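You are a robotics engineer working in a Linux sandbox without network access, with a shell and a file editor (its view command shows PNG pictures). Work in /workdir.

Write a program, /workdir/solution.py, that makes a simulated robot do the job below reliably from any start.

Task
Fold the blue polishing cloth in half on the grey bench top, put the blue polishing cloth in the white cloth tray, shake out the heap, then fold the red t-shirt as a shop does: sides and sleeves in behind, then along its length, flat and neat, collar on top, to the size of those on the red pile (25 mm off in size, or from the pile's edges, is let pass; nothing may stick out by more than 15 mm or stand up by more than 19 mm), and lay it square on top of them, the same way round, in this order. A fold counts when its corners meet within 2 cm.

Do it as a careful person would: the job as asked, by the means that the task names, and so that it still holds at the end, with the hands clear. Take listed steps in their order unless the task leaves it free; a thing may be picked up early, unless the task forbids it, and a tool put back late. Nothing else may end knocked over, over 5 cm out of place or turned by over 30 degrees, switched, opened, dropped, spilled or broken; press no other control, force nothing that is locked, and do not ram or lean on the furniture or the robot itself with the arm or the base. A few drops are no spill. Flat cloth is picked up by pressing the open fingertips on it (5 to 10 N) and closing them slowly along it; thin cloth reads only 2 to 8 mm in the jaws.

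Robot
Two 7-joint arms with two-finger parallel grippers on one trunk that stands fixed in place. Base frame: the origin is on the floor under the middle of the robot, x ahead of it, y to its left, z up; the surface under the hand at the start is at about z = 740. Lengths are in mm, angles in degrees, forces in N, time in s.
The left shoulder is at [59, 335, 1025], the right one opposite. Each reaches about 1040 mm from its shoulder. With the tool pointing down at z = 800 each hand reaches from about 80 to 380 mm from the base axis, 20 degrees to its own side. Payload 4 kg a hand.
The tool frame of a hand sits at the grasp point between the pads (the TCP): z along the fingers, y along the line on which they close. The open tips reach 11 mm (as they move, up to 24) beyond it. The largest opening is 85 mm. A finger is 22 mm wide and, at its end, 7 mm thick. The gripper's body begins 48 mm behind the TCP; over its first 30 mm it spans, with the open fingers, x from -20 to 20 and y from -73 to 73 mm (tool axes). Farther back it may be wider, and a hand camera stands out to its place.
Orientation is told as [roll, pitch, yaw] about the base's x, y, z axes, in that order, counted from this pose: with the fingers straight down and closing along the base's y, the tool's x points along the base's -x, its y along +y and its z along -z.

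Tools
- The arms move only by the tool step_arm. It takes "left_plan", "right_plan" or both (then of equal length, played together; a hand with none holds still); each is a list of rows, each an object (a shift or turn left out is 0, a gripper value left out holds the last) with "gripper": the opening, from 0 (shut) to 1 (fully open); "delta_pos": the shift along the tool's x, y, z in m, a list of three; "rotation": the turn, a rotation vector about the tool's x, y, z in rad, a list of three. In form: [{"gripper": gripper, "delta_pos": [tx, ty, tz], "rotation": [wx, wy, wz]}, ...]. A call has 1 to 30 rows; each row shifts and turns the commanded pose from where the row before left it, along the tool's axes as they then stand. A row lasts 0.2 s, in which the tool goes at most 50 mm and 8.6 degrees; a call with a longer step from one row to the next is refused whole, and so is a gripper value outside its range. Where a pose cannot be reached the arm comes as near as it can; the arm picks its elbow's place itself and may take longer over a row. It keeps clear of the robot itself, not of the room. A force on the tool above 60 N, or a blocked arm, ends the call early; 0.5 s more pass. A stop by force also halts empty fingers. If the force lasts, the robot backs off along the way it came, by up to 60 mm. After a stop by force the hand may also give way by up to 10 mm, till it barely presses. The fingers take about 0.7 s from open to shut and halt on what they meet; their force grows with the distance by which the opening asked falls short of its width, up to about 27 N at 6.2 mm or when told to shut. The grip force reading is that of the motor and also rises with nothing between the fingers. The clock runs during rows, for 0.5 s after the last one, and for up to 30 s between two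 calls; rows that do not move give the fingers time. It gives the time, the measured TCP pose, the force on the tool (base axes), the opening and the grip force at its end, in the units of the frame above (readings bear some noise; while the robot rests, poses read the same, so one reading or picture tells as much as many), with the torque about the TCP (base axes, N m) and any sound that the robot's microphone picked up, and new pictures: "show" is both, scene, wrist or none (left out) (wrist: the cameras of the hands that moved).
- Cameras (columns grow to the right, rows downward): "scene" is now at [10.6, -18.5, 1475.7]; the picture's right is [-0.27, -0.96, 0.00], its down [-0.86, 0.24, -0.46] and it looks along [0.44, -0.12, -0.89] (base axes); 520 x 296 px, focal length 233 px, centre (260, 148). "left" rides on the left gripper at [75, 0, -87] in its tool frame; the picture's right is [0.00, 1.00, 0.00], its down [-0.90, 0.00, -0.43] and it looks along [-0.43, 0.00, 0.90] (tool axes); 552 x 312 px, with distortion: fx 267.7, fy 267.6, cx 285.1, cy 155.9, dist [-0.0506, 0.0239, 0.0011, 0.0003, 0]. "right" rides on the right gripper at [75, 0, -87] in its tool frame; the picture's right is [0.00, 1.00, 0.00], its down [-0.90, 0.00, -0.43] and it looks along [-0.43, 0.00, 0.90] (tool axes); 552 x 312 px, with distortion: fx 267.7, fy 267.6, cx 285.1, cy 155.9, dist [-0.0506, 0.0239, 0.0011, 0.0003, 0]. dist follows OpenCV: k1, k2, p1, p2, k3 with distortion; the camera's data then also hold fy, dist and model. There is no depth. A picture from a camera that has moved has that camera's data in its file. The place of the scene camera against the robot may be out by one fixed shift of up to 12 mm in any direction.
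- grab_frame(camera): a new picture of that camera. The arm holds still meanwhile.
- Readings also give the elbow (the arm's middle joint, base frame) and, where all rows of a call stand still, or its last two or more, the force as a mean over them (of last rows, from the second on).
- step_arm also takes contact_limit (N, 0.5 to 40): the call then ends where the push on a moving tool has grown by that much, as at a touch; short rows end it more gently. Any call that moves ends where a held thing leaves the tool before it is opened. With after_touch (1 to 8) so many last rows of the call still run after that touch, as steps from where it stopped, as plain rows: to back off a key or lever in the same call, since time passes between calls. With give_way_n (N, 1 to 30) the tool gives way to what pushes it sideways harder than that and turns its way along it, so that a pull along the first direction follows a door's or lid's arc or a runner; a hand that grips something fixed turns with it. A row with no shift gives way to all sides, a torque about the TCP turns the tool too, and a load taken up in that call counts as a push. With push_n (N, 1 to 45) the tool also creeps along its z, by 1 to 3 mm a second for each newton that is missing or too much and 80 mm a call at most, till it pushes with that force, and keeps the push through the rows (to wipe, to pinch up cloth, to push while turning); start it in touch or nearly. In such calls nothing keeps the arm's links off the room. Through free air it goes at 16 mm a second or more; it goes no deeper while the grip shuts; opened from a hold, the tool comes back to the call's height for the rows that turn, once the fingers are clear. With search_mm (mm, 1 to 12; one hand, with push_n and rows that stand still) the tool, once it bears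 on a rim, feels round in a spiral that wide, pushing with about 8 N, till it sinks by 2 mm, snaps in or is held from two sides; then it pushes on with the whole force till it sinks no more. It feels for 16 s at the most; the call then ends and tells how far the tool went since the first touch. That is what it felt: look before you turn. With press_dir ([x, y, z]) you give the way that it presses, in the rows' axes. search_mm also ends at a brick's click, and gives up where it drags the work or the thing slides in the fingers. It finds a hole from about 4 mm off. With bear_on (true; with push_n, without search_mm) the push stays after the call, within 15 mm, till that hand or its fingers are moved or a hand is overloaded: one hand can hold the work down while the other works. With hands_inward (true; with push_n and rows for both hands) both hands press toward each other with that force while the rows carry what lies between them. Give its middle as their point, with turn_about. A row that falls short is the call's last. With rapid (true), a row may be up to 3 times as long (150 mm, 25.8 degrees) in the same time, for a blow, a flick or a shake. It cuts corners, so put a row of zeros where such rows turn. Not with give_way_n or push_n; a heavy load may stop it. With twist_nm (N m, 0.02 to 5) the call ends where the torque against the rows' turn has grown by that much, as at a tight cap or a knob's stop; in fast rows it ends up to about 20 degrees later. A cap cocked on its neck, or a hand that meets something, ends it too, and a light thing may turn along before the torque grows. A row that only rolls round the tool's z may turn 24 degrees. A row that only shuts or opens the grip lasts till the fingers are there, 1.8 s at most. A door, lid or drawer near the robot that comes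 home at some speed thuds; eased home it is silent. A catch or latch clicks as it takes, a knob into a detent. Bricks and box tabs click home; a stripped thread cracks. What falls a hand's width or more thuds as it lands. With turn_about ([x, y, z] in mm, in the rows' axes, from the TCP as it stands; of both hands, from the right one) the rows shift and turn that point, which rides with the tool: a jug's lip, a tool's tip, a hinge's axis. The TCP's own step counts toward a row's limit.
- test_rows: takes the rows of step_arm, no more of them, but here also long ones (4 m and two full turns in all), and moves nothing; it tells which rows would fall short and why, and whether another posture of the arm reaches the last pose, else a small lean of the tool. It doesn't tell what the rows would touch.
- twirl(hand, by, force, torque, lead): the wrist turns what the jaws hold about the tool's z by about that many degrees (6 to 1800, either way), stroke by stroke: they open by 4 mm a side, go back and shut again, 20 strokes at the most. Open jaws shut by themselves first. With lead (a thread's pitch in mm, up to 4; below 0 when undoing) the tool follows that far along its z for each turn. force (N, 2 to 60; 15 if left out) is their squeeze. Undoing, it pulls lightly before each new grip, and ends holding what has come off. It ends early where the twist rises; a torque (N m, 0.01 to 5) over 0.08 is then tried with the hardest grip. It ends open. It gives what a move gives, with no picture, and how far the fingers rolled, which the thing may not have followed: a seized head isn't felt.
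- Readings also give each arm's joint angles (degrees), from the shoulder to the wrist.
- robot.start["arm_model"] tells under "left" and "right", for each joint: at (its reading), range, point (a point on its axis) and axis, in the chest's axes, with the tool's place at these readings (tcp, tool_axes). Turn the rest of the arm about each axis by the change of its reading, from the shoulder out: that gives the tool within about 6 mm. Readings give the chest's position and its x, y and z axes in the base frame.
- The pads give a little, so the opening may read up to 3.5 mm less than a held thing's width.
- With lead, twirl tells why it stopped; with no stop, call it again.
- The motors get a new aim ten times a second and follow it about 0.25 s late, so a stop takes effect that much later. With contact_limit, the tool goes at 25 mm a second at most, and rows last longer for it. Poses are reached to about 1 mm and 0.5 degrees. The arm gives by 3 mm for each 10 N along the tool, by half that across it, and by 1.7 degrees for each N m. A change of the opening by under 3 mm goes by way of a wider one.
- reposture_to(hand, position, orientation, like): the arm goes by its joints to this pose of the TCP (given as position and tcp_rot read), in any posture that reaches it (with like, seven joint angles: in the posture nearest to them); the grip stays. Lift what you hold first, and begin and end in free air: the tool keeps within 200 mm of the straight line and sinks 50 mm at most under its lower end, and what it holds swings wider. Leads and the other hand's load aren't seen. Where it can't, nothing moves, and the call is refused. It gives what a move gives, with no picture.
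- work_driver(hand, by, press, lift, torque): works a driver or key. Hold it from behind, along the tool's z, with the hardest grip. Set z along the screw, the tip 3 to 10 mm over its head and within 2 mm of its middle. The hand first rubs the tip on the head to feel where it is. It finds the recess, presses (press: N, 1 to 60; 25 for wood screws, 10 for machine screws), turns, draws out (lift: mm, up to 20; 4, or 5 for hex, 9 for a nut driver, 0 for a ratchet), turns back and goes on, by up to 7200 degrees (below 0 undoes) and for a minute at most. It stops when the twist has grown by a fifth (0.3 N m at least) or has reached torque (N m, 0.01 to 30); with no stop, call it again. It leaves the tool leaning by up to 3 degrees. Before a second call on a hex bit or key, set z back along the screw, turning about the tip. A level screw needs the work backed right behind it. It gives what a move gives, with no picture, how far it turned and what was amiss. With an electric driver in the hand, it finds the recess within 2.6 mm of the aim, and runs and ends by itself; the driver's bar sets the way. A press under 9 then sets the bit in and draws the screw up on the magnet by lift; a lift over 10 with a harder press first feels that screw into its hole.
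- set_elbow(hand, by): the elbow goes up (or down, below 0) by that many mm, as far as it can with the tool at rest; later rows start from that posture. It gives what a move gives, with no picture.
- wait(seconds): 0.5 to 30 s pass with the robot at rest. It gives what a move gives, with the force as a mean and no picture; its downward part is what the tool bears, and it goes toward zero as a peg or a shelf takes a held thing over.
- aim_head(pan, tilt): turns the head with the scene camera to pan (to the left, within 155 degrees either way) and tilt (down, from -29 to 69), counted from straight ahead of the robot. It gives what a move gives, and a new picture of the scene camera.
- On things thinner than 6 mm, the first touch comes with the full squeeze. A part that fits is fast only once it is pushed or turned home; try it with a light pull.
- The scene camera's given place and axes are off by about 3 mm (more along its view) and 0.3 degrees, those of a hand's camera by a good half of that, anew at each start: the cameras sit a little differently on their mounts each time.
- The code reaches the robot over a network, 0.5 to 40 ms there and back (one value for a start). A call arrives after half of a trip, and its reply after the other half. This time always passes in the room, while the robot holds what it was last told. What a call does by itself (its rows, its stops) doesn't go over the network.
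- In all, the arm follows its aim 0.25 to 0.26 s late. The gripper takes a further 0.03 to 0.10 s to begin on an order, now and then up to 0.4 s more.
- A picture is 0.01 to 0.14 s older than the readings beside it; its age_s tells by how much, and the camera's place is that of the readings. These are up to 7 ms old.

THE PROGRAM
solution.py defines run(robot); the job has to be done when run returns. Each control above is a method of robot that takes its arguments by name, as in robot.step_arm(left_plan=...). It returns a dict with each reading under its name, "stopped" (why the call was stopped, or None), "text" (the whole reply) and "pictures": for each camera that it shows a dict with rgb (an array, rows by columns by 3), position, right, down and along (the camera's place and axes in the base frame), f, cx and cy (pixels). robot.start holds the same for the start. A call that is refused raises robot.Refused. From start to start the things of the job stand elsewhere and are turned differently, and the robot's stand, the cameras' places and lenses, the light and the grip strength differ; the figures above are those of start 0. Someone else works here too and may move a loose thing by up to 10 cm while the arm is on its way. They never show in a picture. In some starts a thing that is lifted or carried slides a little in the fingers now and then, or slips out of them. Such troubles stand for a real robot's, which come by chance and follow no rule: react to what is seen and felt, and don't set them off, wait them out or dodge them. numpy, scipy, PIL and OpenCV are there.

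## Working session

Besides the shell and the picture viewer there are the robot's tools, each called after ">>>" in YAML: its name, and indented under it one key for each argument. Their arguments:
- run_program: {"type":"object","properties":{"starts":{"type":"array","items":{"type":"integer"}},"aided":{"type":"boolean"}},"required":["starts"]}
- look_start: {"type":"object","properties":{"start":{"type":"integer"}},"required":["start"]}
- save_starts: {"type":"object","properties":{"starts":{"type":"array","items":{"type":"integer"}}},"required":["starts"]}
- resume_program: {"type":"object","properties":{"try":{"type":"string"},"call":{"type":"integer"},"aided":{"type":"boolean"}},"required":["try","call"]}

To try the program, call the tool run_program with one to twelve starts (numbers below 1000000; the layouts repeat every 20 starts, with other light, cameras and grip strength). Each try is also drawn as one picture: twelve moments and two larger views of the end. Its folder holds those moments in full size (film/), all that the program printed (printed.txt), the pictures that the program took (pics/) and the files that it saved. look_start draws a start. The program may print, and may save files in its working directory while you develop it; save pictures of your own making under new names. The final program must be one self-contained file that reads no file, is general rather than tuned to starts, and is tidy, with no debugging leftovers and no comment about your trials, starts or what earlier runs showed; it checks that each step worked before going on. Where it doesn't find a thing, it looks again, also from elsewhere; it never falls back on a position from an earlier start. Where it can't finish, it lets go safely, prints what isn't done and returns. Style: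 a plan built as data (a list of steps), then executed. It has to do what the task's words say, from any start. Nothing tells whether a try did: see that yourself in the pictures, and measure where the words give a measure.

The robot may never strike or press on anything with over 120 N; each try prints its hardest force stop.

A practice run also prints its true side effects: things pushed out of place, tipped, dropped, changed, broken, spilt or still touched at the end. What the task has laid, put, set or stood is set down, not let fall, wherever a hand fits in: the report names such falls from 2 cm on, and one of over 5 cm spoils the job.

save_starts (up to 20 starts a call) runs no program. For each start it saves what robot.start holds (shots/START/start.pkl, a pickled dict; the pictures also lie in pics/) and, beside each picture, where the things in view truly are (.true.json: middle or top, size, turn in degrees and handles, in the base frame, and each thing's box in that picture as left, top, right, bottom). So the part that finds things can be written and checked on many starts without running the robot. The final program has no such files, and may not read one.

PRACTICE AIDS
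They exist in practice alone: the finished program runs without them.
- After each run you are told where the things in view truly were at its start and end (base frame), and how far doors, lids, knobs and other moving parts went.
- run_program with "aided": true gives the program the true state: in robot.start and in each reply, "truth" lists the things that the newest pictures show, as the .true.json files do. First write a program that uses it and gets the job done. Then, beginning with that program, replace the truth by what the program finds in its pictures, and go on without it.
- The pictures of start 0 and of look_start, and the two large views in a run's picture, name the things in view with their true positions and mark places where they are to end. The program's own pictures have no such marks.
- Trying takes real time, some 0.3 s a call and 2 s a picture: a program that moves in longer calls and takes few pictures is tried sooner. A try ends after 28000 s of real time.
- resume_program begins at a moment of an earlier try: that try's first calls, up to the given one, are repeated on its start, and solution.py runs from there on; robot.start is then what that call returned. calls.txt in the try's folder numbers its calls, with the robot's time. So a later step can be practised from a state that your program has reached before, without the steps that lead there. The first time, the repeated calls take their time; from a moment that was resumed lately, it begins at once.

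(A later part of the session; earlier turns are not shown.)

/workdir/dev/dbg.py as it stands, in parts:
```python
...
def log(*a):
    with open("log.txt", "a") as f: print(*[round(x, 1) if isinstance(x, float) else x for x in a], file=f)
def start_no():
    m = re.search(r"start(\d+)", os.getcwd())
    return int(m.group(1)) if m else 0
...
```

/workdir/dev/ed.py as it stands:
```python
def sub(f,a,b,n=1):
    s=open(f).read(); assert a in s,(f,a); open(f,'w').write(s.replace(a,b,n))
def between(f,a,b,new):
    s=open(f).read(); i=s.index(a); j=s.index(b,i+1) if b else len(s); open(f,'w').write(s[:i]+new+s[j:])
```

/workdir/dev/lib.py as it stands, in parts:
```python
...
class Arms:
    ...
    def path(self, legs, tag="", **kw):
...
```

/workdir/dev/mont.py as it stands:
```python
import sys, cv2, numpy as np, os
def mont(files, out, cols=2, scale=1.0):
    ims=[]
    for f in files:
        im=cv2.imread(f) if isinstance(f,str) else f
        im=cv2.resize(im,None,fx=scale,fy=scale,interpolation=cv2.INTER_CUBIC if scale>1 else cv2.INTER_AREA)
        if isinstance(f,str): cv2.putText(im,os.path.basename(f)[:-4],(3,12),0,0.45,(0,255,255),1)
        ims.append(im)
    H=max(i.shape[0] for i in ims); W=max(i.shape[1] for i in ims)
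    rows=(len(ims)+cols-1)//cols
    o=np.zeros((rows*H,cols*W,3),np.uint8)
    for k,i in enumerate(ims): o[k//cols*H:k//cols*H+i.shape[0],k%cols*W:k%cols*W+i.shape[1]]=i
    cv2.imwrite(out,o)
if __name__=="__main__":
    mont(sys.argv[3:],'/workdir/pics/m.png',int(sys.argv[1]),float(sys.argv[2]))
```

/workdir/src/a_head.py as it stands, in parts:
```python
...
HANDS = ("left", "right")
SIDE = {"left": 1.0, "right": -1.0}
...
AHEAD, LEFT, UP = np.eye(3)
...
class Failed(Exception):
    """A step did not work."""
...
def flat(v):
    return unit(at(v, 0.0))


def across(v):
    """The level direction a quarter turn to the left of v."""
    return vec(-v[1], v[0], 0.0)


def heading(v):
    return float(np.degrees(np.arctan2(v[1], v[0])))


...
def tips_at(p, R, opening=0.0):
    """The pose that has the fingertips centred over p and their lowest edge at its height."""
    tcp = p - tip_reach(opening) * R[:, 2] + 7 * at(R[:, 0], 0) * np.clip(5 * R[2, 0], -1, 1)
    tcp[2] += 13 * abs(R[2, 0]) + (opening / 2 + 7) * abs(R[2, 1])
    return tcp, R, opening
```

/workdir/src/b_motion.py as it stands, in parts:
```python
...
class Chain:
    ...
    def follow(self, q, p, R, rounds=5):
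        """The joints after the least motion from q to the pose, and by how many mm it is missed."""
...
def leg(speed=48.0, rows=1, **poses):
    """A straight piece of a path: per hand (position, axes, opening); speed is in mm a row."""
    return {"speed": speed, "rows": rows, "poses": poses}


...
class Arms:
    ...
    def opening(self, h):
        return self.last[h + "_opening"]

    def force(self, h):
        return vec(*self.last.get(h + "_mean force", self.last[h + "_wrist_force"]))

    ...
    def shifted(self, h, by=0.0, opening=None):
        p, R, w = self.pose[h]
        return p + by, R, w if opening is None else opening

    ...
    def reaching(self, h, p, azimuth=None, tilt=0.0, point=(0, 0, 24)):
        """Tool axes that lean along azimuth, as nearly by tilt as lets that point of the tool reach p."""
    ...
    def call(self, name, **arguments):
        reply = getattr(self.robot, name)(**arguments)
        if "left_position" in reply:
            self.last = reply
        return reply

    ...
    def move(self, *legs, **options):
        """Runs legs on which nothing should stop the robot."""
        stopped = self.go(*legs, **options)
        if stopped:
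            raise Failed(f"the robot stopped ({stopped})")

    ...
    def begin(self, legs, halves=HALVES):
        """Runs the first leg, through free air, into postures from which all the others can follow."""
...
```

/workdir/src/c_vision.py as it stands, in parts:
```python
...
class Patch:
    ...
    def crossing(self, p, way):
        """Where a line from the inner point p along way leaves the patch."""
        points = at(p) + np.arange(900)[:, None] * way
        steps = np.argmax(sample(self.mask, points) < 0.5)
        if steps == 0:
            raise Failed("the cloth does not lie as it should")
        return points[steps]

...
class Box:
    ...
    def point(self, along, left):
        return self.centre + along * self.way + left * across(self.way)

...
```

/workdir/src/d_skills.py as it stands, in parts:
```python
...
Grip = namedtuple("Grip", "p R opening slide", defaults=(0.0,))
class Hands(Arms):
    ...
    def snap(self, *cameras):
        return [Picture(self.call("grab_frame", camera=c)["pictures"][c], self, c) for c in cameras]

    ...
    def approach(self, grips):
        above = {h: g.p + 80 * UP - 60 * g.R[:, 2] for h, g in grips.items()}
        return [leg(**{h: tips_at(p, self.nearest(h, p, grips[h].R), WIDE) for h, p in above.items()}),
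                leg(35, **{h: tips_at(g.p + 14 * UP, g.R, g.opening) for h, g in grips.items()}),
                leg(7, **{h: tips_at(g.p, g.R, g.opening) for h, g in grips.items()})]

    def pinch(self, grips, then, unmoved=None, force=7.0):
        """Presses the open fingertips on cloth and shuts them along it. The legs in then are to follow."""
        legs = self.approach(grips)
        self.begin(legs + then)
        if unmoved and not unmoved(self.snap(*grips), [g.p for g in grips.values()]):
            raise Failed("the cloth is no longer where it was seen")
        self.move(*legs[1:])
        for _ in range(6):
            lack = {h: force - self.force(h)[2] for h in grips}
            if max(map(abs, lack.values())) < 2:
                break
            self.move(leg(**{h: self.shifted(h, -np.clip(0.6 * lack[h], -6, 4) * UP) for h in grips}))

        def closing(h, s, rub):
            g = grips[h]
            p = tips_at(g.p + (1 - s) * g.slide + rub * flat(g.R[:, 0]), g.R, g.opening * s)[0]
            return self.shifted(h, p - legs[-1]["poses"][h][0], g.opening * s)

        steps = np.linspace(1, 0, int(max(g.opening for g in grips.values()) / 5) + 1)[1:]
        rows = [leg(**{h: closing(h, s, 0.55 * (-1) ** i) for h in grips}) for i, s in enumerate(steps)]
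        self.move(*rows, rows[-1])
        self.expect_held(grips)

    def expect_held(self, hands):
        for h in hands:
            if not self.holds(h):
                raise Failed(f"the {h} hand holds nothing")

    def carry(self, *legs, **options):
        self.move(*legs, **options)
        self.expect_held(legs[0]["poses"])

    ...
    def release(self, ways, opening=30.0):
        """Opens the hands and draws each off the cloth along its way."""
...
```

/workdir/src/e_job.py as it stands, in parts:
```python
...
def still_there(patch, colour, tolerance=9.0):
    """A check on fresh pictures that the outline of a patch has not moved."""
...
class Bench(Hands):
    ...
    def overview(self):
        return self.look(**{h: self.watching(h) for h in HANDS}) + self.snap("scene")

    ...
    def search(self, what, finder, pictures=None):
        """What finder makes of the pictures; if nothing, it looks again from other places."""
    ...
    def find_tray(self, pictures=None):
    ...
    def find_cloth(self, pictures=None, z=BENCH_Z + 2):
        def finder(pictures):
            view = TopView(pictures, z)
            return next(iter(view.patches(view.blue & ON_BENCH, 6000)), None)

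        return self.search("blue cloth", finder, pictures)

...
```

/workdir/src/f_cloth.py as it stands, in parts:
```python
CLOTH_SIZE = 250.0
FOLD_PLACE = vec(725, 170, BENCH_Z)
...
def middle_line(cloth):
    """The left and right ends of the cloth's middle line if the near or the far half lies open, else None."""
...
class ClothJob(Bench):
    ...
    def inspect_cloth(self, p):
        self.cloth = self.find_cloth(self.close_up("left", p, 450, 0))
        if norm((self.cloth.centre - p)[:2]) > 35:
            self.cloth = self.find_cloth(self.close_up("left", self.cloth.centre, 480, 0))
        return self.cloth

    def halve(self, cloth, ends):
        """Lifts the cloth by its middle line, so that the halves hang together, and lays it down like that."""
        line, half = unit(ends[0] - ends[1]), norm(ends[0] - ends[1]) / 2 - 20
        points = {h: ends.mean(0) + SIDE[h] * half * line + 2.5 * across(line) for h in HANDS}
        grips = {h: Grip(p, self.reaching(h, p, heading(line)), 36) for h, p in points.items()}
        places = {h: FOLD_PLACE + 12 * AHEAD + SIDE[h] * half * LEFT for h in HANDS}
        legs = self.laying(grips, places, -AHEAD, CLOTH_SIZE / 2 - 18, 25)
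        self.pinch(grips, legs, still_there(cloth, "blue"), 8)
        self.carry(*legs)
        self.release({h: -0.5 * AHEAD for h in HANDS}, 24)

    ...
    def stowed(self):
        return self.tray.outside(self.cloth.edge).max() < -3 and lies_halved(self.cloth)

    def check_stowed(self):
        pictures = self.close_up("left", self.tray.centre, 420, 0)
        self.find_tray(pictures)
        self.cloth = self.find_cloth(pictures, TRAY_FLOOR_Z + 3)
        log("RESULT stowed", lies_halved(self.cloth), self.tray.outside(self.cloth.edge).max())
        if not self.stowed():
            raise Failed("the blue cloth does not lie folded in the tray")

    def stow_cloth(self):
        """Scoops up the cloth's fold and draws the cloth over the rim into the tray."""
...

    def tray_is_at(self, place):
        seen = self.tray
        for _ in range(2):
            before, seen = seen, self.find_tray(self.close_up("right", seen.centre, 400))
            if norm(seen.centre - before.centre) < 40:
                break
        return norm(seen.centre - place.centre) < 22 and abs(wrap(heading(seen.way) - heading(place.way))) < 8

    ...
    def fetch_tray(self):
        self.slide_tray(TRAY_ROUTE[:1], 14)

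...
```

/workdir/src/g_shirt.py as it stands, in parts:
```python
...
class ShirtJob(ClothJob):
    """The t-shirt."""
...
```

View /workdir/pics/m.png

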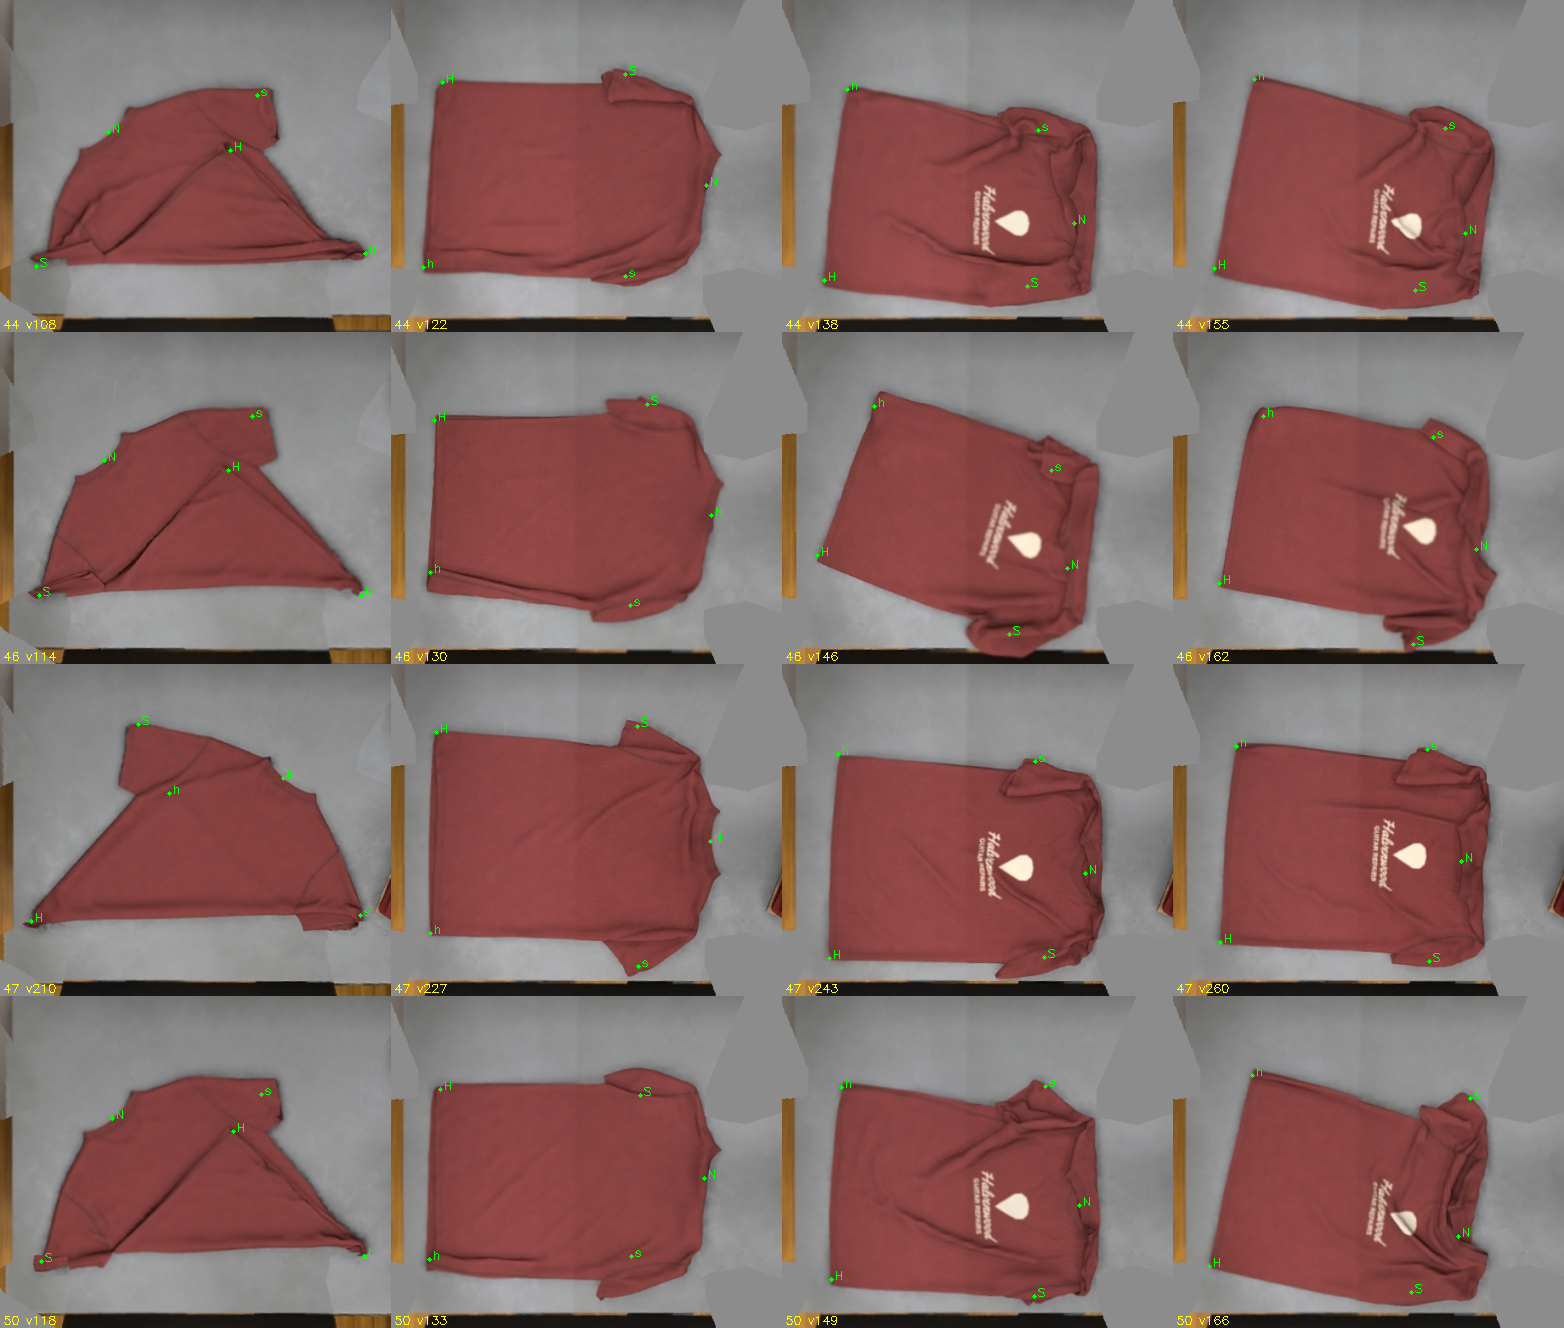

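```bash
cd /workdir && cat dev/bs.sh dev/bv3.py; for n in 44 45 46 47 48 49 50 51 52 53 54 55; do echo -n "$n: "; sed -n '/STEP fold_cloth/,/STEP park/p' runs/015_start$n/log.txt | awk '/T blue/{t=$4 $5 " top " $NF} /see v.*cloth/{print $2, $5, $6, t}' | head -4 | sed 's/_cloth//; s/\.0$//' | tr '\n' ';'; echo; done
```

```text
#!/bin/bash
r=$1; shift
for n in "$@"; do echo -n "== $n: "; grep -E 'RESULT|T blue' /workdir/runs/${r}_start$n/log.txt | awk '/T blue/{l=$4 $5; next} /edge|stowed/{print $0, l; next} {print}' | sed -E 's/RESULT //; s/; the comm.*//; s/, /,/g; s/([0-9]{2,})\.[0-9]/\1/g; s/cloth False/c/; s/cloth True/OPEN/; s/the robot stopped .stopped in//; s/FAILED [a-z_]*/F/; s/the //g' | cut -c1-70 | tr '\n' ';' | cut -c1-${W:-560}; done
"""all cloth views: bv3.py run start... """
import sys,glob,cv2,re,numpy as np,os
from mont import mont
ims=[]
for n in sys.argv[2:]:
    d=f'/workdir/runs/{sys.argv[1]}_start{n}'; last=None; k=0; act=''
    for l in open(d+'/log.txt'):
        m=re.match(r'\s+see (v\d+_cloth) (\S+) \S+ (\d+) (\d+)',l)
        if m: last=m
        a=re.search(r'\] (\w+)/release',l)
        if a: act=a[1][-4:]
        if l.startswith('RESULT cloth False') and k<int(os.environ.get('K',16)):
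            k+=1; c=eval(last[2]); u,v=int((538-c[1])/2),int((1026-c[0])/2)
            im=cv2.copyMakeBorder(cv2.imread(f'{d}/{last[1]}.jpg'),100,100,100,100,0)[v+25:v+175,u+5:u+195]
            im=cv2.resize(im,None,fx=.9,fy=.9,interpolation=cv2.INTER_AREA); cv2.putText(im,n+' '+last[1][:4]+' '+act,(3,10),0,0.4,(0,0,255),1); ims.append(im); act=''
mont(ims,'/workdir/pics/m.png',8)
44: v013 249 249 ;v027 122 253 [1,6,-2][-3,4,-2] top 768;v037 122 253 [1,6,-2][-3,4,-2] top 768;v048 119 250 [7,7,-2][-1,6,-2] top 766;
45: v016 250 250 ;v030 123 253 [2,6,-2][3,5,-2] top 760;v041 123 253 [2,6,-2][3,5,-2] top 760;v051 122 253 [3,10,-2][14,11,-2] top 758;
46: v016 247 247 ;v030 123 253 [-13,11,-1][-4,11,-2] top 757;v041 123 253 [-13,11,-1][-4,11,-2] top 757;v052 118 251 [11,9,-2][-1,7,-2] top 763;
47: v013 249 249 ;v026 123 251 [2,2,-2][-2,1,-2] top 761;v036 123 251 [2,2,-2][-2,1,-2] top 761;v047 122 249 [4,6,-2][7,5,-2] top 759;
48: v017 249 250 ;v031 124 252 [5,1,-2][-1,1,-2] top 763;v041 124 252 [5,1,-2][-1,1,-2] top 763;v052 123 250 [4,8,-2][22,7,-1] top 766;
49: v016 250 250 ;v030 123 251 [0,1,-2][-2,0,-2] top 762;v041 123 251 [0,1,-2][-2,0,-2] top 762;v053 122 249 [5,1,-2][0,0,-2] top 765;
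50: v017 250 250 ;v031 125 252 [5,0,-2][-1,-1,-1] top 761;v041 125 252 [5,0,-2][-1,-1,-1] top 761;v053 122 248 [24,-7,-2][-2,-7,-2] top 768;
51: v018 248 248 ;v032 129 255 [-30,16,0][-2,17,0] top 765;v044 101 236 [-25,55,0][-49,29,0] top 770;v047 100 237 [-25,55,0][-49,29,0] top 770;
52: v015 249 249 ;v028 129 258 [-26,20,0][0,20,0] top 764;v039 143 242 [-52,-35,-3][-45,73,0] top 773;v041 143 243 [-52,-35,-3][-45,73,0] top 773;
53: v013 247 247 ;v027 122 249 [2,3,-2][3,4,-2] top 761;v038 123 250 [2,3,-2][3,4,-2] top 761;v050 121 247 [5,4,-2][4,3,-2] top 765;
54: v016 248 248 ;v027 122 256 [-9,14,-1][2,13,-2] top 765;v037 122 256 [-9,14,-1][2,13,-2] top 765;v049 118 255 [-7,17,-1][11,18,0] top 763;
55: v016 248 249 ;v031 124 251 [4,1,-2][-1,0,-2] top 762;v041 124 250 [4,1,-2][-1,0,-2] top 762;v052 122 249 [4,8,-2][15,8,-2] top 764;
```

```bash
cd /workdir && ls dev runs | tr '\n' ' ' | cut -c1-2500; echo; diff src_012/d_skills.py src/d_skills.py | head -90; sed -n '/def halve/,/def lay_by/p' src_012/f_cloth.py | head -40
```

```text
dev: base0.py bs.sh bv.py bv2.py bv3.py dbg.py dry.sh dv.py e10.py e2.py e3.py e4.py e5.py e6.py e7.py e8.py e9.py ed.py fake.py hv.py k1.py k2.py lib.py mont.py pv.py sum.sh t1.py t10.py t11.py t2.py t3.py t4.py t5.py t6.py t7.py t8.py t9.py tv.py va.py views.py vis.py  runs: 002_start1 003_start0 004_start0 004_start2 004_start4 004_start6 005_start0 005_start1 005_start10 005_start11 005_start2 005_start3 005_start4 005_start5 005_start6 005_start7 005_start8 005_start9 006_start0 006_start1 006_start2 006_start3 007_start0 007_start1 007_start10 007_start11 007_start2 007_start3 007_start4 007_start5 007_start6 007_start7 007_start8 007_start9 008_start0 008_start1 008_start2 008_start3 008_start4 008_start5 008_start6 008_start7 009_start0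 009_start1 009_start10 009_start11 009_start2 009_start3 009_start4 009_start5 009_start6 009_start7 009_start8 009_start9 010_start2 011_start7 012_start10 012_start11 012_start12 012_start13 012_start14 012_start15 012_start16 012_start17 012_start18 012_start19 012_start8 012_start9 013_start20 013_start21 013_start22 013_start23 013_start24 013_start25 013_start26 013_start27 013_start28 013_start29 013_start30 013_start31 014_start32 014_start33 014_start34 014_start35 014_start36 014_start37 014_start38 014_start39 014_start40 014_start41 014_start42 014_start43 015_start44 015_start45 015_start46 015_start47 015_start48 015_start49 015_start50 015_start51 015_start52 015_start53 015_start54 015_start55 

31c31
<     def edge_grip(self, h, edge, inward, depth, opening, roll=0.0, tilt=0.0):
---
>     def edge_grip(self, h, edge, inward, depth, opening, roll):
33c33
<         R = turn(across(inward), -roll) @ self.gripping(h, at(edge), inward, tilt)
---
>         R = self.giving(h, edge, aim(heading(inward) + 90), inward, roll)
35c35
<         return Grip(at(edge) + depth * inward - sweep, R, opening, sweep)
---
>         return Grip(edge + depth * inward - sweep, R, opening, sweep)
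46a47,59
>     def stretched(self, centre, offset, tilt, speed=48.0):
>         return leg(speed, **{h: self.holding(h, centre + SIDE[h] * offset, tilt) for h in HANDS})
> 
>     def lifting(self, patch, tips, inset, top, tilt):
>         """Grips at two tips of a cloth, legs that lift them to either side of top, and how far from it they end."""
>         points = {h: at(patch.inside(p, inset)) for h, p in zip(HANDS, sorted(tips, key=lambda p: -p[1]))}
>         grips = {h: Grip(p, self.reaching(h, p, None, self.leaning(h, points)), 44) for h, p in points.items()}
>         middle, half = (points["left"] + points["right"]) / 2, (points["left"] - points["right"]) / 2
>         angle, slack = wrap(heading(half) - 90), min(norm(half), 320)
>         legs = [self.stretched(mix(middle, top, s), toward(90 + angle * (1 - s)) * mix(norm(half), slack, s),
>                                mix(25, tilt, s)) for s in (0.25, 0.5, 0.75, 1.0)]
>         return grips, legs, slack
> 
117a131,139
> 
>     @staticmethod
>     def shaking(poses):
>         """Rapid legs that flick the hands up and down from the wrist."""
>         up = {}
>         for h, (p, R, opening) in poses.items():
>             raised = turn(across(R[:, 2]), -21) @ R
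>             up[h] = (p + Chain.TOOL * (raised - R)[:, 2], raised, opening)
>         return [leg(75, **up), leg(75, **poses), leg(**poses)] * 2
```

```bash
cd /workdir && for n in 49 51 52 46; do echo == $n; grep -E 'halve' runs/015_start$n/log.txt | head -9 | sed 's/ j\[[^]]*\]//g' | cut -c1-170; done
```

```text
== 49
[22 29s t=43.1] halve/pinch 6 | l [718,391,764] F[0.5,0.0,2.1] o36.7 | r [714,175,766] F[0.1,0.3,0.2] o36.5
[23 30s t=43.8] halve/pinch 1 | l [719,391,764] F[-2.0,-0.2,7.7] o36.7 | r [714,175,765] F[-0.2,-1.0,2.4] o36.9
[24 31s t=44.6] halve/pinch 1 | l [719,391,764] F[-0.4,1.0,8.5] o36.7 | r [715,175,765] F[-1.0,-0.8,5.8] o36.9
[25 32s t=45.3] halve/pinch 1 | l [718,391,764] F[0.0,0.6,7.3] o36.7 | r [715,175,765] F[-1.2,-0.1,6.8] o36.9
[26 37s t=47.7] halve/pinch 8 | l [719,390,766] F[-0.2,-0.6,7.5] o3.6 | r [716,176,766] F[-1.6,-1.2,7.3] o3.9
[27 53s t=53.3] halve/carry 25 | l [719,272,766] F[-0.8,-0.7,0.2] o2.6 | r [721,53,768] F[0.2,1.6,-0.2] o1.8
[28 57s t=55.6] halve/release 9 | l [709,273,933] F[0.1,-0.5,-0.6] o24.1 | r [707,55,936] F[-0.7,0.2,-1.1] o24.3
== 51
[24 36s t=48.0] halve/pinch 6 | l [719,391,764] F[-0.9,0.0,4.3] o35.9 | r [714,177,766] F[0.5,0.7,1.0] o35.7
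[25 38s t=48.7] halve/pinch 1 | l [719,391,764] F[-1.4,0.4,5.5] o35.7 | r [714,177,765] F[0.7,0.8,3.8] o35.7
[26 39s t=49.5] halve/pinch 1 | l [719,391,764] F[-0.8,0.4,7.8] o36.1 | r [714,177,765] F[0.7,-0.5,5.7] o35.7
[27 40s t=50.2] halve/pinch 1 | l [719,391,764] F[-0.6,0.0,6.4] o36.1 | r [714,177,765] F[-0.7,-2.2,7.5] o36.0
[28 46s t=53.0] halve/pinch 8 | l [720,390,766] F[-0.8,-0.5,9.0] o1.9 | r [714,178,766] F[-0.2,0.8,6.2] o4.8
[29 59s t=58.7] halve/carry 25 | l [720,271,766] F[0.0,-0.8,0.5] o1.6 | r [722,56,767] F[-0.1,0.5,-0.3] o2.5
[30 62s t=61.2] halve/release 9 | l [707,270,939] F[0.3,0.7,0.6] o23.5 | r [711,59,936] F[0.6,-0.5,0.5] o24.1
[184 643s t=360.7] halve/pinch 7 | l [771,246,765] F[0.1,-0.1,0.6] o35.9 | r [776,33,765] F[0.4,0.1,0.8] o36.4
[185 645s t=361.4] halve/pinch 1 | l [771,247,765] F[0.9,0.0,4.5] o36.5 | r [776,34,765] F[-0.8,0.0,4.3] o36.9
== 52
[21 27s t=31.4] halve/pinch 6 | l [718,395,764] F[-0.4,-1.1,2.9] o36.9 | r [713,178,766] F[1.1,0.6,-0.1] o35.6
[22 29s t=32.1] halve/pinch 1 | l [718,395,764] F[-1.6,-0.9,7.5] o36.9 | r [713,178,766] F[-0.4,0.8,2.5] o35.6
[23 30s t=32.8] halve/pinch 1 | l [718,395,764] F[-0.8,0.9,7.1] o36.9 | r [714,178,765] F[-1.7,-0.4,6.7] o35.6
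[24 35s t=35.4] halve/pinch 8 | l [720,393,766] F[-0.2,-1.1,7.2] o1.9 | r [715,178,766] F[0.4,1.2,6.2] o1.8
[25 49s t=40.9] halve/carry 25 | l [723,272,767] F[0.4,-0.4,0.0] o1.9 | r [721,56,767] F[-0.1,0.7,-0.4] o1.8
[26 52s t=43.2] halve/release 9 | l [708,273,934] F[0.5,-0.1,-0.6] o23.8 | r [708,53,936] F[1.9,-0.1,0.0] o23.9
[82 264s t=157.8] halve/pinch 6 | l [763,245,765] F[-1.1,0.2,4.6] o36.0 | r [760,36,766] F[0.4,0.9,0.7] o36.5
[83 265s t=158.5] halve/pinch 1 | l [764,245,764] F[-1.4,0.1,6.8] o36.0 | r [761,36,765] F[0.0,-0.9,2.6] o36.5
[84 267s t=159.3] halve/pinch 1 | l [764,245,764] F[-1.3,0.0,8.2] o36.0 | r [761,36,765] F[-0.1,1.1,4.1] o36.5
== 46
[22 32s t=41.2] halve/pinch 6 | l [718,394,765] F[0.6,0.0,1.7] o35.7 | r [713,178,767] F[-0.2,-0.8,-0.4] o36.4
[23 34s t=41.9] halve/pinch 1 | l [719,394,764] F[-0.9,-0.2,4.9] o35.8 | r [713,178,765] F[0.2,0.3,3.5] o36.4
[24 35s t=42.6] halve/pinch 1 | l [720,394,764] F[-2.1,-1.1,8.5] o35.8 | r [713,177,765] F[-2.1,-0.4,5.9] o36.8
[25 37s t=43.3] halve/pinch 1 | l [720,394,764] F[-2.3,0.3,8.3] o35.8 | r [713,178,765] F[-2.0,-0.6,6.9] o36.8
[26 41s t=45.7] halve/pinch 8 | l [721,394,766] F[-0.4,-0.3,8.8] o3.5 | r [714,178,766] F[1.2,0.8,6.9] o2.7
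[27 56s t=51.2] halve/carry 25 | l [722,273,766] F[-0.1,-1.0,0.4] o2.2 | r [722,56,766] F[0.7,0.6,-1.0] o2.1
[28 59s t=53.5] halve/release 9 | l [708,273,935] F[0.3,-0.1,-0.2] o23.5 | r [708,55,936] F[-0.7,0.5,-0.4] o24.1
```

```bash
cd /workdir && head -12 dev/e8.py dev/e9.py | cut -c1-220; sed -n '/def stow_cloth/,/def tray_is/p' src_012/f_cloth.py | head -36; sed -n '/def fold_cloth/,/def st/p' src_012/f_cloth.py | head -30
```

```text
==> dev/e8.py <==

_v = start_no() % 12
HEM = [(64, 18), (52, 18), (76, 18), (64, 13), (64, 25), (56, 14)]
V = dict(broll=[10, 16][_v % 2], shoulder=[175, 190][_v % 2], wider=[5, 12][_v // 6 % 2],
         top=[(880, 460), (800, 560)][_v // 2 % 2], sink=[20, 30][_v // 2 % 2], lead=[0.18, 0.03][_v // 2 % 2],
         hem=(HEM[_v % 6], HEM[(_v + 1 + _v // 6) % 6]), pull=[10, 18, 26][_v % 3], drag=[4, 14][_v // 3 % 2], wipe=[0.7, 1.5][_v // 2 % 2],
         mid=[(64, 20), (80, 20), (64, 34), (80, 34)][_v % 4], lean=[20, 45, 35][_v // 4 % 3], height=[10, 18][_v // 3 % 2],
         short=[0, 50][_v // 6 % 2], taut=[2.0, 3.5][_v // 2 % 2], off=[0.8, 1.6][_v % 3 % 2])

class Late(Exception): pass
def check_time():
    if time.time() - _T0 > 2700: raise Late()

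==> dev/e9.py <==

_v = start_no() % 12
EDGE = [(24, 50, 45, 4, 0), (25, 50, 35, 4, 0), (26, 48, 25, 4, 0), (24, 50, 45, 4, .55), (29, 56, 35, 5, .55), (22, 46, 28, 5, .55)]
V = dict(inset=[24, 30][_v % 2], lean=[30, 40][_v // 6])
class Late(Exception): pass
def check_time():
    if time.time() - _T0 > 800: raise Late()

def run(robot):
    j = ShirtJob(robot)
    j.call("aim_head", pan=-5, tilt=50)
    pictures = j.overview()
    def stow_cloth(self):
        """Takes the folded cloth by its fold and lays it in the tray."""
        pictures = self.close_up("left", (self.tray.centre + self.cloth.centre) / 2, 480, 0)
        cloth, tray = self.find_cloth(pictures), self.find_tray(pictures)
        box = cloth.box()
        half = box.width / 2 - 28
        grips = {h: self.edge_grip(h, cloth.crossing(box.point(0, SIDE[h] * half), -box.way), box.way, 23, 42, V["broll"])
                 for h in HANDS}
        places = {h: tray.point(SIDE[h] * half, box.length / 2 - 22) for h in HANDS}
        legs = self.laying(grips, places, across(tray.way), box.length - 15, 10, 45)
        self.pinch(grips, legs, still_there(cloth, "blue"), 5)
        self.carry(*legs)
        self.release({h: 0.4 * across(tray.way) for h in HANDS}, 20)
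        self.cloth = self.find_cloth(self.close_up("left", tray.centre, 360, 0), TRAY_FLOOR_Z + 3)

    def slide_tray(self, places, tilt):
        """Takes the tray by the rim at its right end and slides it through these places."""
        def holding(box, opening=0.0, height=0.0):
            rim = at(box.point(3 - TRAY_LENGTH / 2, 0), TRAY_FLOOR_Z + 5 + height)
            R = aim(heading(box.way) - 90, tilt)
            return tips_at(rim, self.nearest("right", rim, R) if height > 50 else R, opening)

        tray = self.find_tray(self.close_up("right", self.tray.centre, 400))
        self.tray_home = self.tray_home or tray
        legs = [leg(right=holding(tray, 30, 130), left=self.watching("left")), leg(30, right=holding(tray, 30, 25)),
                leg(12, right=holding(tray, 30))]
        slide = [leg(35, right=holding(box)) for box in places]
        self.begin(legs + slide)
        self.move(*legs[1:], leg(rows=3, right=holding(tray)))
        self.expect_held(["right"])
        self.carry(*slide)
        self.release({"right": 0 * UP}, 26)
        self.tray = places[-1]

    def fetch_tray(self):
        self.slide_tray(TRAY_ROUTE[:1], 14)
    def fold_cloth(self):
        """Lifts the cloth by its middle line, so that the halves hang together, and lays it down like that."""
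        cloth = self.find_cloth()
        cloth = self.find_cloth(self.close_up("left", cloth.centre, 420, 0))
        box = cloth.box()
        corners = [cloth.farthest_along(a * box.way + b * across(box.way)) for b in (1, -1) for a in (1, -1)]
        middles = {"left": (corners[0] + corners[1]) / 2, "right": (corners[2] + corners[3]) / 2}
        line = flat(middles["left"] - middles["right"])
        points = {h: at(p) - 20 * SIDE[h] * line for h, p in middles.items()}
        grips = {h: Grip(p, self.reaching(h, p, heading(line)), 36) for h, p in points.items()}
        half = norm(points["left"] - points["right"]) / 2
        places = {h: FOLD_PLACE + 12 * AHEAD + SIDE[h] * half * LEFT for h in HANDS}
        legs = self.laying(grips, places, -AHEAD, box.length / 2 - 18, 25)
        self.pinch(grips, legs, still_there(cloth, "blue"), 8)
        self.carry(*legs)
        self.release({h: -0.5 * AHEAD for h in HANDS}, 24)
        self.cloth = self.find_cloth(self.close_up("left", FOLD_PLACE + 60 * AHEAD, 300, 0))

    def stow_cloth(self):
```

```bash
cd /workdir && cat > dev/bstat.py <<'E'
import glob,re,sys
for d in sorted(glob.glob('/workdir/runs/%s_start*'%sys.argv[1])):
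    try: L=open(d+'/log.txt').read().split('\n')
    except: continue
    out=[]; gap=None; st=0
    for i,l in enumerate(L):
        if 'T blue gap' in l: gap=re.sub(r',-?\d+\]',']',l.split()[3]+l.split()[4])+' '+l.split()[-1][:3]
        if st==0 and re.search(r'(halve|fold_cloth)/carry',l):
            j=i-1
            while 'pinch' not in L[j]: j-=1
            out+=[' '.join(f'{a},{b} o{o}' for a,b,o in re.findall(r'\[(\d+),(\d+),\d+\] F\S+ o(\S+)',L[j]))]; st=1
        elif st==1 and 'see v' in l: out+=[gap]; st=2
        elif st==2 and re.search(r'stow_cloth/carry',l):
            j=i-1
            while 'pinch' not in L[j]: j-=1
            out+=['/'.join(re.findall(r' o(\d\S+)',L[j]))]; st=3
        elif st==3 and 'see v' in l: out+=[gap]; break
    if out: print(d[14:].replace('_start',':'),' | '.join(map(str,out)))
E
python dev/bstat.py '0[01][92345]'
```

```text
009:0 721,392 o4.0 715,179 o2.1 | [0,7][7,5] 756 | 8.6/2.6 | [-9,15][-26,19] 759
009:1 723,391 o2.5 714,176 o2.0 | [6,-1][-3,-1] 760 | 1.8/1.9 | [-7,3][-9,-2] 762
009:10 725,393 o2.2 721,178 o1.8 | [1,10][13,9] 760 | 2.5/2.8 | [-11,14][-26,7] 768
009:11 724,394 o2.5 718,179 o3.0 | [5,0][-3,-2] 759 | 2.8/2.2 | [-8,8][-31,-9] 759
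009:2 722,393 o2.4 717,179 o2.0 | [5,1][-2,-3] 759 | 2.6/3.3 | [-5,10][-33,7] 760
009:3 726,398 o2.2 718,178 o1.9 | [5,0][-3,-1] 761 | 2.6/2.0 | [-30,12][-66,2] 770
009:4 725,392 o2.7 719,175 o2.0 | [4,0][-3,0] 760 | 2.0/1.9 | [-8,1][-7,-2] 761
009:5 723,390 o2.5 718,177 o1.9 | [4,0][-2,-1] 759 | 2.5/2.2 | [-7,9][-36,-3] 760
009:6 723,393 o2.1 716,178 o2.0 | [6,0][-2,-1] 760 | 6.7/2.2 | [1,7][11,6] 797
009:7 723,392 o2.6 715,176 o1.9 | [5,0][-3,-1] 760 | 2.1/7.2 | [6,1][-3,-2] 757
009:8 724,394 o2.5 716,178 o2.0 | [2,1][-2,0] 760 | 2.5/1.8 | [-5,10][-34,-3] 759
009:9 723,398 o2.7 716,177 o1.9 | [5,-1][-2,-1] 761 | 4.3/2.3 | [-1,19][-28,31] 760
012:10 726,393 o2.8 721,179 o1.7 | [3,7][3,0] 755 | 2.3/3.5 | [1,14][-8,15] 769
012:11 723,394 o4.0 718,178 o1.9 | [3,11][11,10] 763 | 2.4/4.5 | [4,17][27,16] 759
012:12 723,391 o2.7 717,177 o3.1 | [2,9][5,8] 759 | 3.5/3.0 | [1,20][33,17] 767
012:13 723,395 o2.5 716,179 o1.8 | [5,0][-3,-2] 759 | 2.0/1.8 | [4,5][2,-4] 775
012:14 723,395 o2.5 717,181 o1.9 | [3,3][3,2] 760 | 2.4/1.8 | [6,0][-3,-2] 760
012:15 722,392 o3.5 717,177 o2.0 | [4,1][-2,-1] 762 | 2.2/7.2 | [4,3][2,2] 756
012:16 722,391 o3.5 718,178 o2.1 | [2,11][4,12] 759 | 2.4/6.6 | [2,19][18,17] 771
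012:17 724,392 o2.4 718,179 o1.9 | [5,0][-3,-1] 760 | 2.7/2.3 | [5,4][5,0] 774
012:18 725,391 o2.6 719,176 o2.1 | [4,1][-3,0] 762 | 2.4/6.3 | [5,1][-2,0] 756
012:19 720,390 o2.2 715,177 o2.4 | [6,1][-1,-2] 762 | 1.9/4.9 | [9,0][-1,-3] 760
012:8 724,394 o2.4 715,177 o2.0 | [6,0][-1,0] 760 | 2.1/6.5 | [5,6][12,6] 763
012:9 723,397 o2.2 716,178 o2.1 | [6,0][-4,-1] 759 | 2.6/2.0 | [7,2][3,1] 760
013:20 722,392 o4.4 715,175 o3.9 | [3,0][-6,0] 762 | 2.4/2.8 | [3,4][-10,8] 765
013:21 723,394 o2.4 716,177 o2.0 | [6,0][-3,-1] 761 | 1.8/2.0 | [3,1][-31,0] 764
013:22 722,387 o2.4 715,175 o2.1 | [6,-1][-1,-1] 762
013:23 724,396 o3.3 719,182 o2.0 | [6,1][-2,-1] 761 | 2.9/6.7 | [-32,-5][-63,-8] 769
013:24 724,390 o2.2 718,178 o4.8 | [5,1][-3,-1] 762 | 2.2/4.2 | [5,0][-3,-5] 764
013:25 724,391 o2.6 720,178 o3.2 | [5,0][0,-1] 761 | 1.9/3.2 | [4,8][20,6] 758
013:26 724,394 o2.7 715,182 o1.9 | [3,2][0,-2] 756 | 2.4/2.0 | [3,3][5,1] 760
013:27 724,393 o3.1 718,179 o4.5 | [5,0][-3,0] 761 | 3.7/2.2 | [-1,4][10,4] 763
013:28 722,393 o2.3 717,178 o2.2 | [5,0][-2,0] 762
013:29 724,394 o3.1 717,180 o2.1 | [4,1][-2,-2] 763 | 1.8/2.4 | [3,3][2,2] 761
013:30 723,395 o2.3 718,176 o2.2 | [5,1][-2,-1] 761 | 4.4/6.8 | [2,2][-1,2] 764
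013:31 724,391 o2.3 718,177 o3.0 | [2,9][11,8] 763 | 4.0/6.1 | [0,13][21,14] 759
014:32 728,391 o2.4 719,172 o2.3 | [4,0][1,0] 760 | 2.4/2.7 | [4,8][17,7] 760
014:33 728,390 o4.4 719,174 o2.0 | [4,5][5,2] 762 | 2.1/1.4 | [4,6][4,3] 759
014:34 729,394 o2.7 720,179 o3.7 | [3,0][-1,0] 762 | 7.9/2.1 | [20,-7][-2,-8] 759
014:35 726,391 o2.6 718,173 o2.1 | [4,7][-27,7] 760
014:36 727,394 o2.8 719,176 o2.1 | [6,5][3,1] 762
014:37 730,391 o1.7 719,176 o2.0 | [-35,7][-4,9] 766
014:38 725,395 o3.0 716,175 o2.0 | [5,0][0,0] 764 | 2.0/2.1 | [7,1][1,-1] 764
014:39 727,392 o2.3 719,173 o2.0 | [-28,9][4,10] 760 | 2.5/2.3 | [7,6][6,17] 783
014:40 727,388 o2.5 718,171 o2.3 | [6,1][-3,-1] 761 | 2.4/2.6 | [5,7][11,5] 766
014:41 730,391 o1.7 720,174 o1.6 | [-4,20][24,19] 765
014:42 725,391 o3.8 718,174 o1.9 | [5,1][1,1] 764 | 2.3/2.0 | [3,5][3,2] 764
014:43 728,394 o2.2 720,174 o2.1 | [4,2][-1,-5] 761 | 2.2/2.2 | [17,3][2,-2] 772
015:44 721,393 o2.0 715,178 o2.0 | [1,6][-3,4] 768 | 1.9/2.5 | [7,7][-1,6] 766
015:45 722,391 o2.4 717,176 o2.3 | [2,6][3,5] 760 | 2.5/2.7 | [3,10][14,11] 758
015:46 721,394 o3.5 714,178 o2.7 | [-13,11][-4,11] 757 | 3.0/2.0 | [11,9][-1,7] 763
015:47 721,392 o3.9 716,176 o1.7 | [2,2][-2,1] 761 | 2.4/1.7 | [4,6][7,5] 759
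015:48 723,392 o3.4 717,177 o4.2 | [5,1][-1,1] 763 | 2.4/7.9 | [4,8][22,7] 766
015:49 719,390 o3.6 716,176 o3.9 | [0,1][-2,0] 762 | 2.6/2.4 | [5,1][0,0] 765
015:50 724,395 o2.3 716,178 o1.9 | [5,0][-1,-1] 761 | 10.0/2.3 | [24,-7][-2,-7] 768
015:51 720,390 o1.9 714,178 o4.8 | [-30,16][-2,17] 765
015:52 720,393 o1.9 715,178 o1.8 | [-26,20][0,20] 764 | 2.7/2.0 | [13,5][8,-7] 766
015:53 721,391 o2.6 716,177 o2.0 | [2,3][3,4] 761 | 2.1/2.0 | [5,4][4,3] 765
015:54 719,393 o2.0 715,181 o2.3 | [-9,14][2,13] 765 | 2.1/2.7 | [-7,17][11,18] 763
015:55 721,397 o4.5 717,181 o3.9 | [4,1][-1,0] 762 | 2.4/2.9 | [4,8][15,8] 764
```

```bash
cd /workdir && K=24 python dev/bv3.py 015 51 54
```

```text
(no output)
```

View /workdir/pics/m.png

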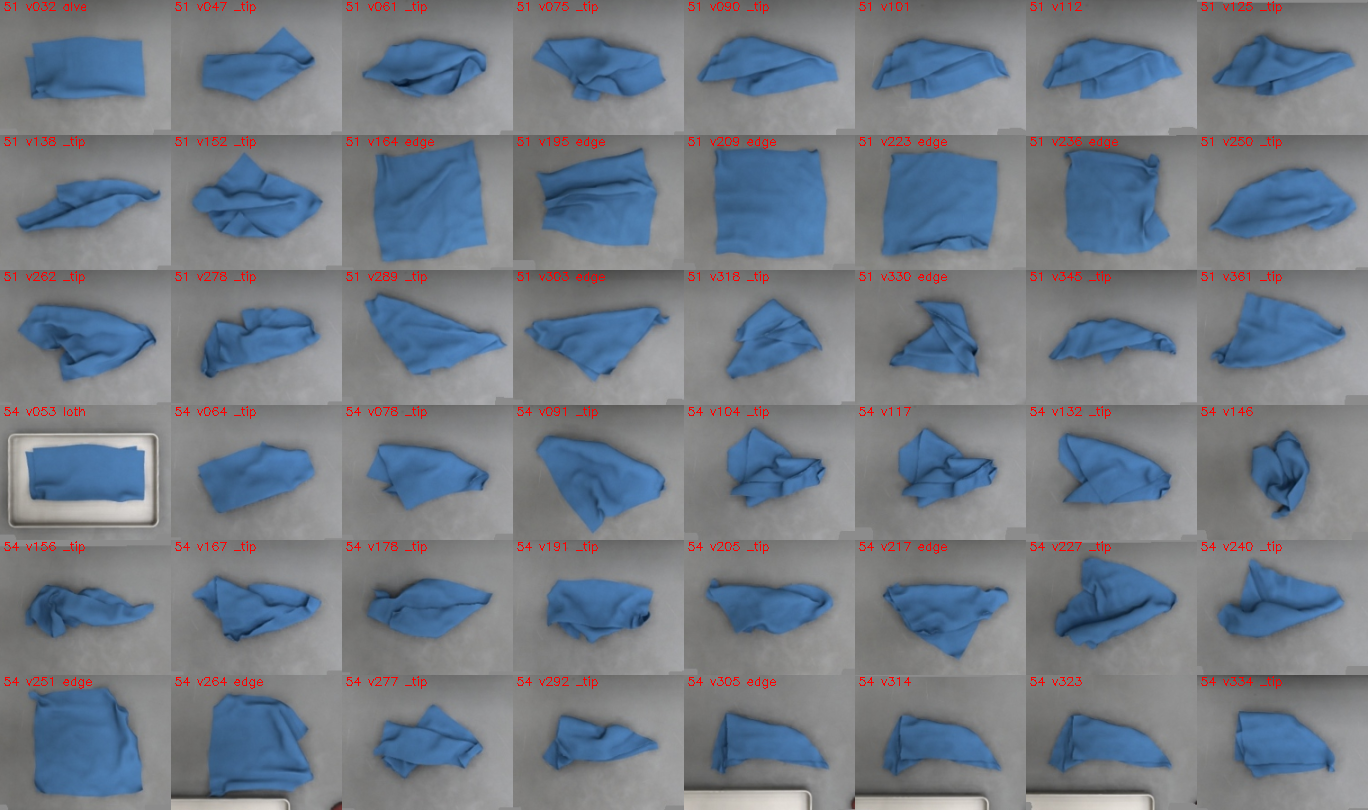

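```bash
cd /workdir && cat dev/ed.py dev/bv2.py && sed -n 12,60p dev/e9.py
```

```text
def sub(f,a,b,n=1):
    s=open(f).read(); assert a in s,(f,a); open(f,'w').write(s.replace(a,b,n))
def between(f,a,b,new):
    s=open(f).read(); i=s.index(a); j=s.index(b,i+1) if b else len(s); open(f,'w').write(s[:i]+new+s[j:])
"""blue crops: bv2.py run:start:view ... (view = vNNN or index)"""
import sys,glob,cv2,re,numpy as np
from mont import mont
ims=[]
for a in sys.argv[1:]:
    r,n,v=a.split(':'); d=f'/workdir/runs/{r}_start{n}'; L=[]; last=''
    for l in open(d+'/log.txt'):
        m=re.match(r'\s+T blue gap (\S+) (\S+)',l)
        if m: last=m[1]+m[2]
        m=re.match(r'\s+see (v\d+_cloth) (\S+) \S+ (\d+) (\d+)',l)
        if m: L.append((m,last))
    m,last=[x for x in L if x[0][1].startswith(v)][0] if v[0]=='v' else L[int(v)]
    c=eval(m[2]); u,v=int((538-c[1])/2),int((1026-c[0])/2)
    im=cv2.copyMakeBorder(cv2.imread(f'{d}/{m[1]}.jpg'),100,100,100,100,0)[v+55:v+145,u+22:u+178]
    im=cv2.resize(im,None,fx=1.9,fy=1.9,interpolation=cv2.INTER_CUBIC); cv2.putText(im,n+' '+m[1][:4]+' '+last,(3,10),0,0.4,(0,0,255),1); ims.append(im)
mont(ims,'/workdir/pics/m.png',4)
    pictures = j.overview()
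    j.find_tray(pictures); j.cloth = j.find_cloth(pictures)
    def edge(i): return lambda: V.update(edge=EDGE[(_v + i) % 6])
    def trouble(): V.update(slip=1)
    def again(): V.update(again=1)
    plan = [edge(0), j.fold_cloth, j.fetch_tray] + ([trouble, j.stow_cloth, j.fold_cloth, j.stow_cloth] if _v % 4 == 3 else [j.stow_cloth])
    plan += [again, j.fold_cloth, edge(3), j.stow_cloth]
    i = fails = 0
    while i < len(plan) and fails < 5:
        log("STEP", plan[i].__name__, _N[0])
        try:
            plan[i]()
            i += 1
        except Late:
            return
        except Failed as e:
            log("RESULT FAILED", plan[i].__name__, e)
            j.let_go()
            fails += 1
            if plan[i] == j.stow_cloth: i += 1

def fake_released(F, names, L, R):
    import fake
    if 'lay_by_tip' in names: F.P['blue'] = L + np.array([(0, -10), (120, 170), (0, 340), (-150, 190)])
    if 'lay_by_edge' in names: F.P['blue'] = fake.rect(np.array([745., 150]), 0, 250, 250)
```

```bash
cd /workdir && cp -r src src_015 && python - <<'E'
import sys; sys.path.insert(0,'dev')
from ed import *
f='src/d_skills.py'
between(f,'    def pinch(','    def expect_held','''    def press(self, hands, force):
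        for _ in range(6):
            lack = {h: force - self.force(h)[2] for h in hands}
            if max(map(abs, lack.values())) < 2:
                break
            self.move(leg(**{h: self.shifted(h, -np.clip(0.6 * lack[h], -6, 4) * UP) for h in hands}))

    def stroke(self, grips, first, last):
        """Slides the fingertips along the bench, from one share of their grips' opening to another."""
        def place(g, share, rub=0.0):
            return tips_at(rub * flat(g.R[:, 0]) - share * g.slide, g.R, share * g.opening)[0]

        shares = np.linspace(first, last, int(max(g.opening for g in grips.values()) / 5) + 1)[1:]
        rows = [leg(**{h: self.shifted(h, place(g, s, 0.55 * (-1) ** i) - place(g, first), s * g.opening)
                       for h, g in grips.items()}) for i, s in enumerate(shares)]
        self.move(*rows, rows[-1])

    def pinch(self, grips, then, unmoved=None, force=7.0):
        """Presses the open fingertips on cloth and shuts them along it. The legs in then are to follow."""
        legs = self.approach(grips)
        self.begin(legs + then)
        if unmoved and not unmoved(self.snap(*grips), [g.p for g in grips.values()]):
            raise Failed("the cloth is no longer where it was seen")
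        self.move(*legs[1:])
        self.press(grips, force)
        self.stroke(grips, 1, 0)
        self.expect_held(grips)

''')
f='src/f_cloth.py'
sub(f,'+ 2.5 * across(line) for','- V["bias"] * across(line) for')
sub(f,'heading(line)), 36)','heading(line)), V["open"])')
between(f,'    def stow_cloth(','    def tray_is_at','''    def stow_cloth(self):
        """Pinches the cloth along its fold, which shifts no layer, and draws it over the rim into the tray."""
        tray, cloth = self.tray, self.inspect_cloth(self.cloth.centre)
        if self.stowed():
            return
        box = cloth.box()
        depth, inner, w, tilt, back = V["stow"]
        half = CLOTH_SIZE / 2 - inner

        def grip(h, fold, way):
            inward = -SIDE[h] * across(way)
            p = fold + depth * way - w / 2 * inward
            return Grip(p, self.reaching(h, p, heading(way), tilt), w, w / 2 * inward)

        grips = {h: grip(h, cloth.crossing(box.point(0, SIDE[h] * half), -box.way), box.way) for h in HANDS}
        way = -across(tray.way)
        ends = {h: grip(h, tray.point(SIDE[h] * half, box.length / 2 - 5), way) for h in HANDS}

        def both(grips, shift, speed):
            return leg(speed, **{h: tips_at(g.p + g.slide + shift, g.R) for h, g in grips.items()})

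        legs = [both(grips, 45 * UP - 35 * box.way, 15), both(ends, 150 * way + 60 * UP, 30),
                both(ends, 45 * way + 45 * UP, 25), both(ends, 8 * UP, 15), both(ends, (0 if back else 4) * UP, 5)]
        self.pinch(grips, legs, still_there(cloth, "blue"), 6)
        log("RESULT edge", self.opening("left"), self.opening("right"))
        self.carry(*legs)
        if back:
            self.press(HANDS, 4)
            self.stroke(ends, 0, 1)
        self.release({h: 0 * UP for h in HANDS}, w)

''')
E
cat > dev/e11.py <<'E'

_v = start_no() % 12
STOW = [(10, 46, 36, 0), (18, 46, 36, 0), (12, 60, 30, 20), (20, 65, 30, 0), (14, 22, 40, 0), (26, 50, 40, 20)]
V = dict(open=[26, 30, 54][_v % 3], bias=[-3.5, 3.5][_v // 3 % 2], stow=STOW[_v // 2] + (_v % 2,))
def check_time(): pass

def run(robot):
    j = ShirtJob(robot); log("RESULT", V)
    j.call("aim_head", pan=-5, tilt=50)
    pictures = j.overview()
    j.find_tray(pictures); j.cloth = j.find_cloth(pictures)
    try:
        cloth = j.inspect_cloth(j.cloth.centre)
        j.halve(cloth, middle_line(cloth))
        j.inspect_cloth(FOLD_PLACE + 60 * AHEAD)
        j.fetch_tray(); j.stow_cloth(); j.check_stowed()
    except Failed as e:
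        log("RESULT FAILED", e)
E
dev/dry.sh e11 56 59
```

```text
== 56: [39 4s t=69.7] close_u repost 2
== 59: [43 4s t=81.7] close_u repost 3
```

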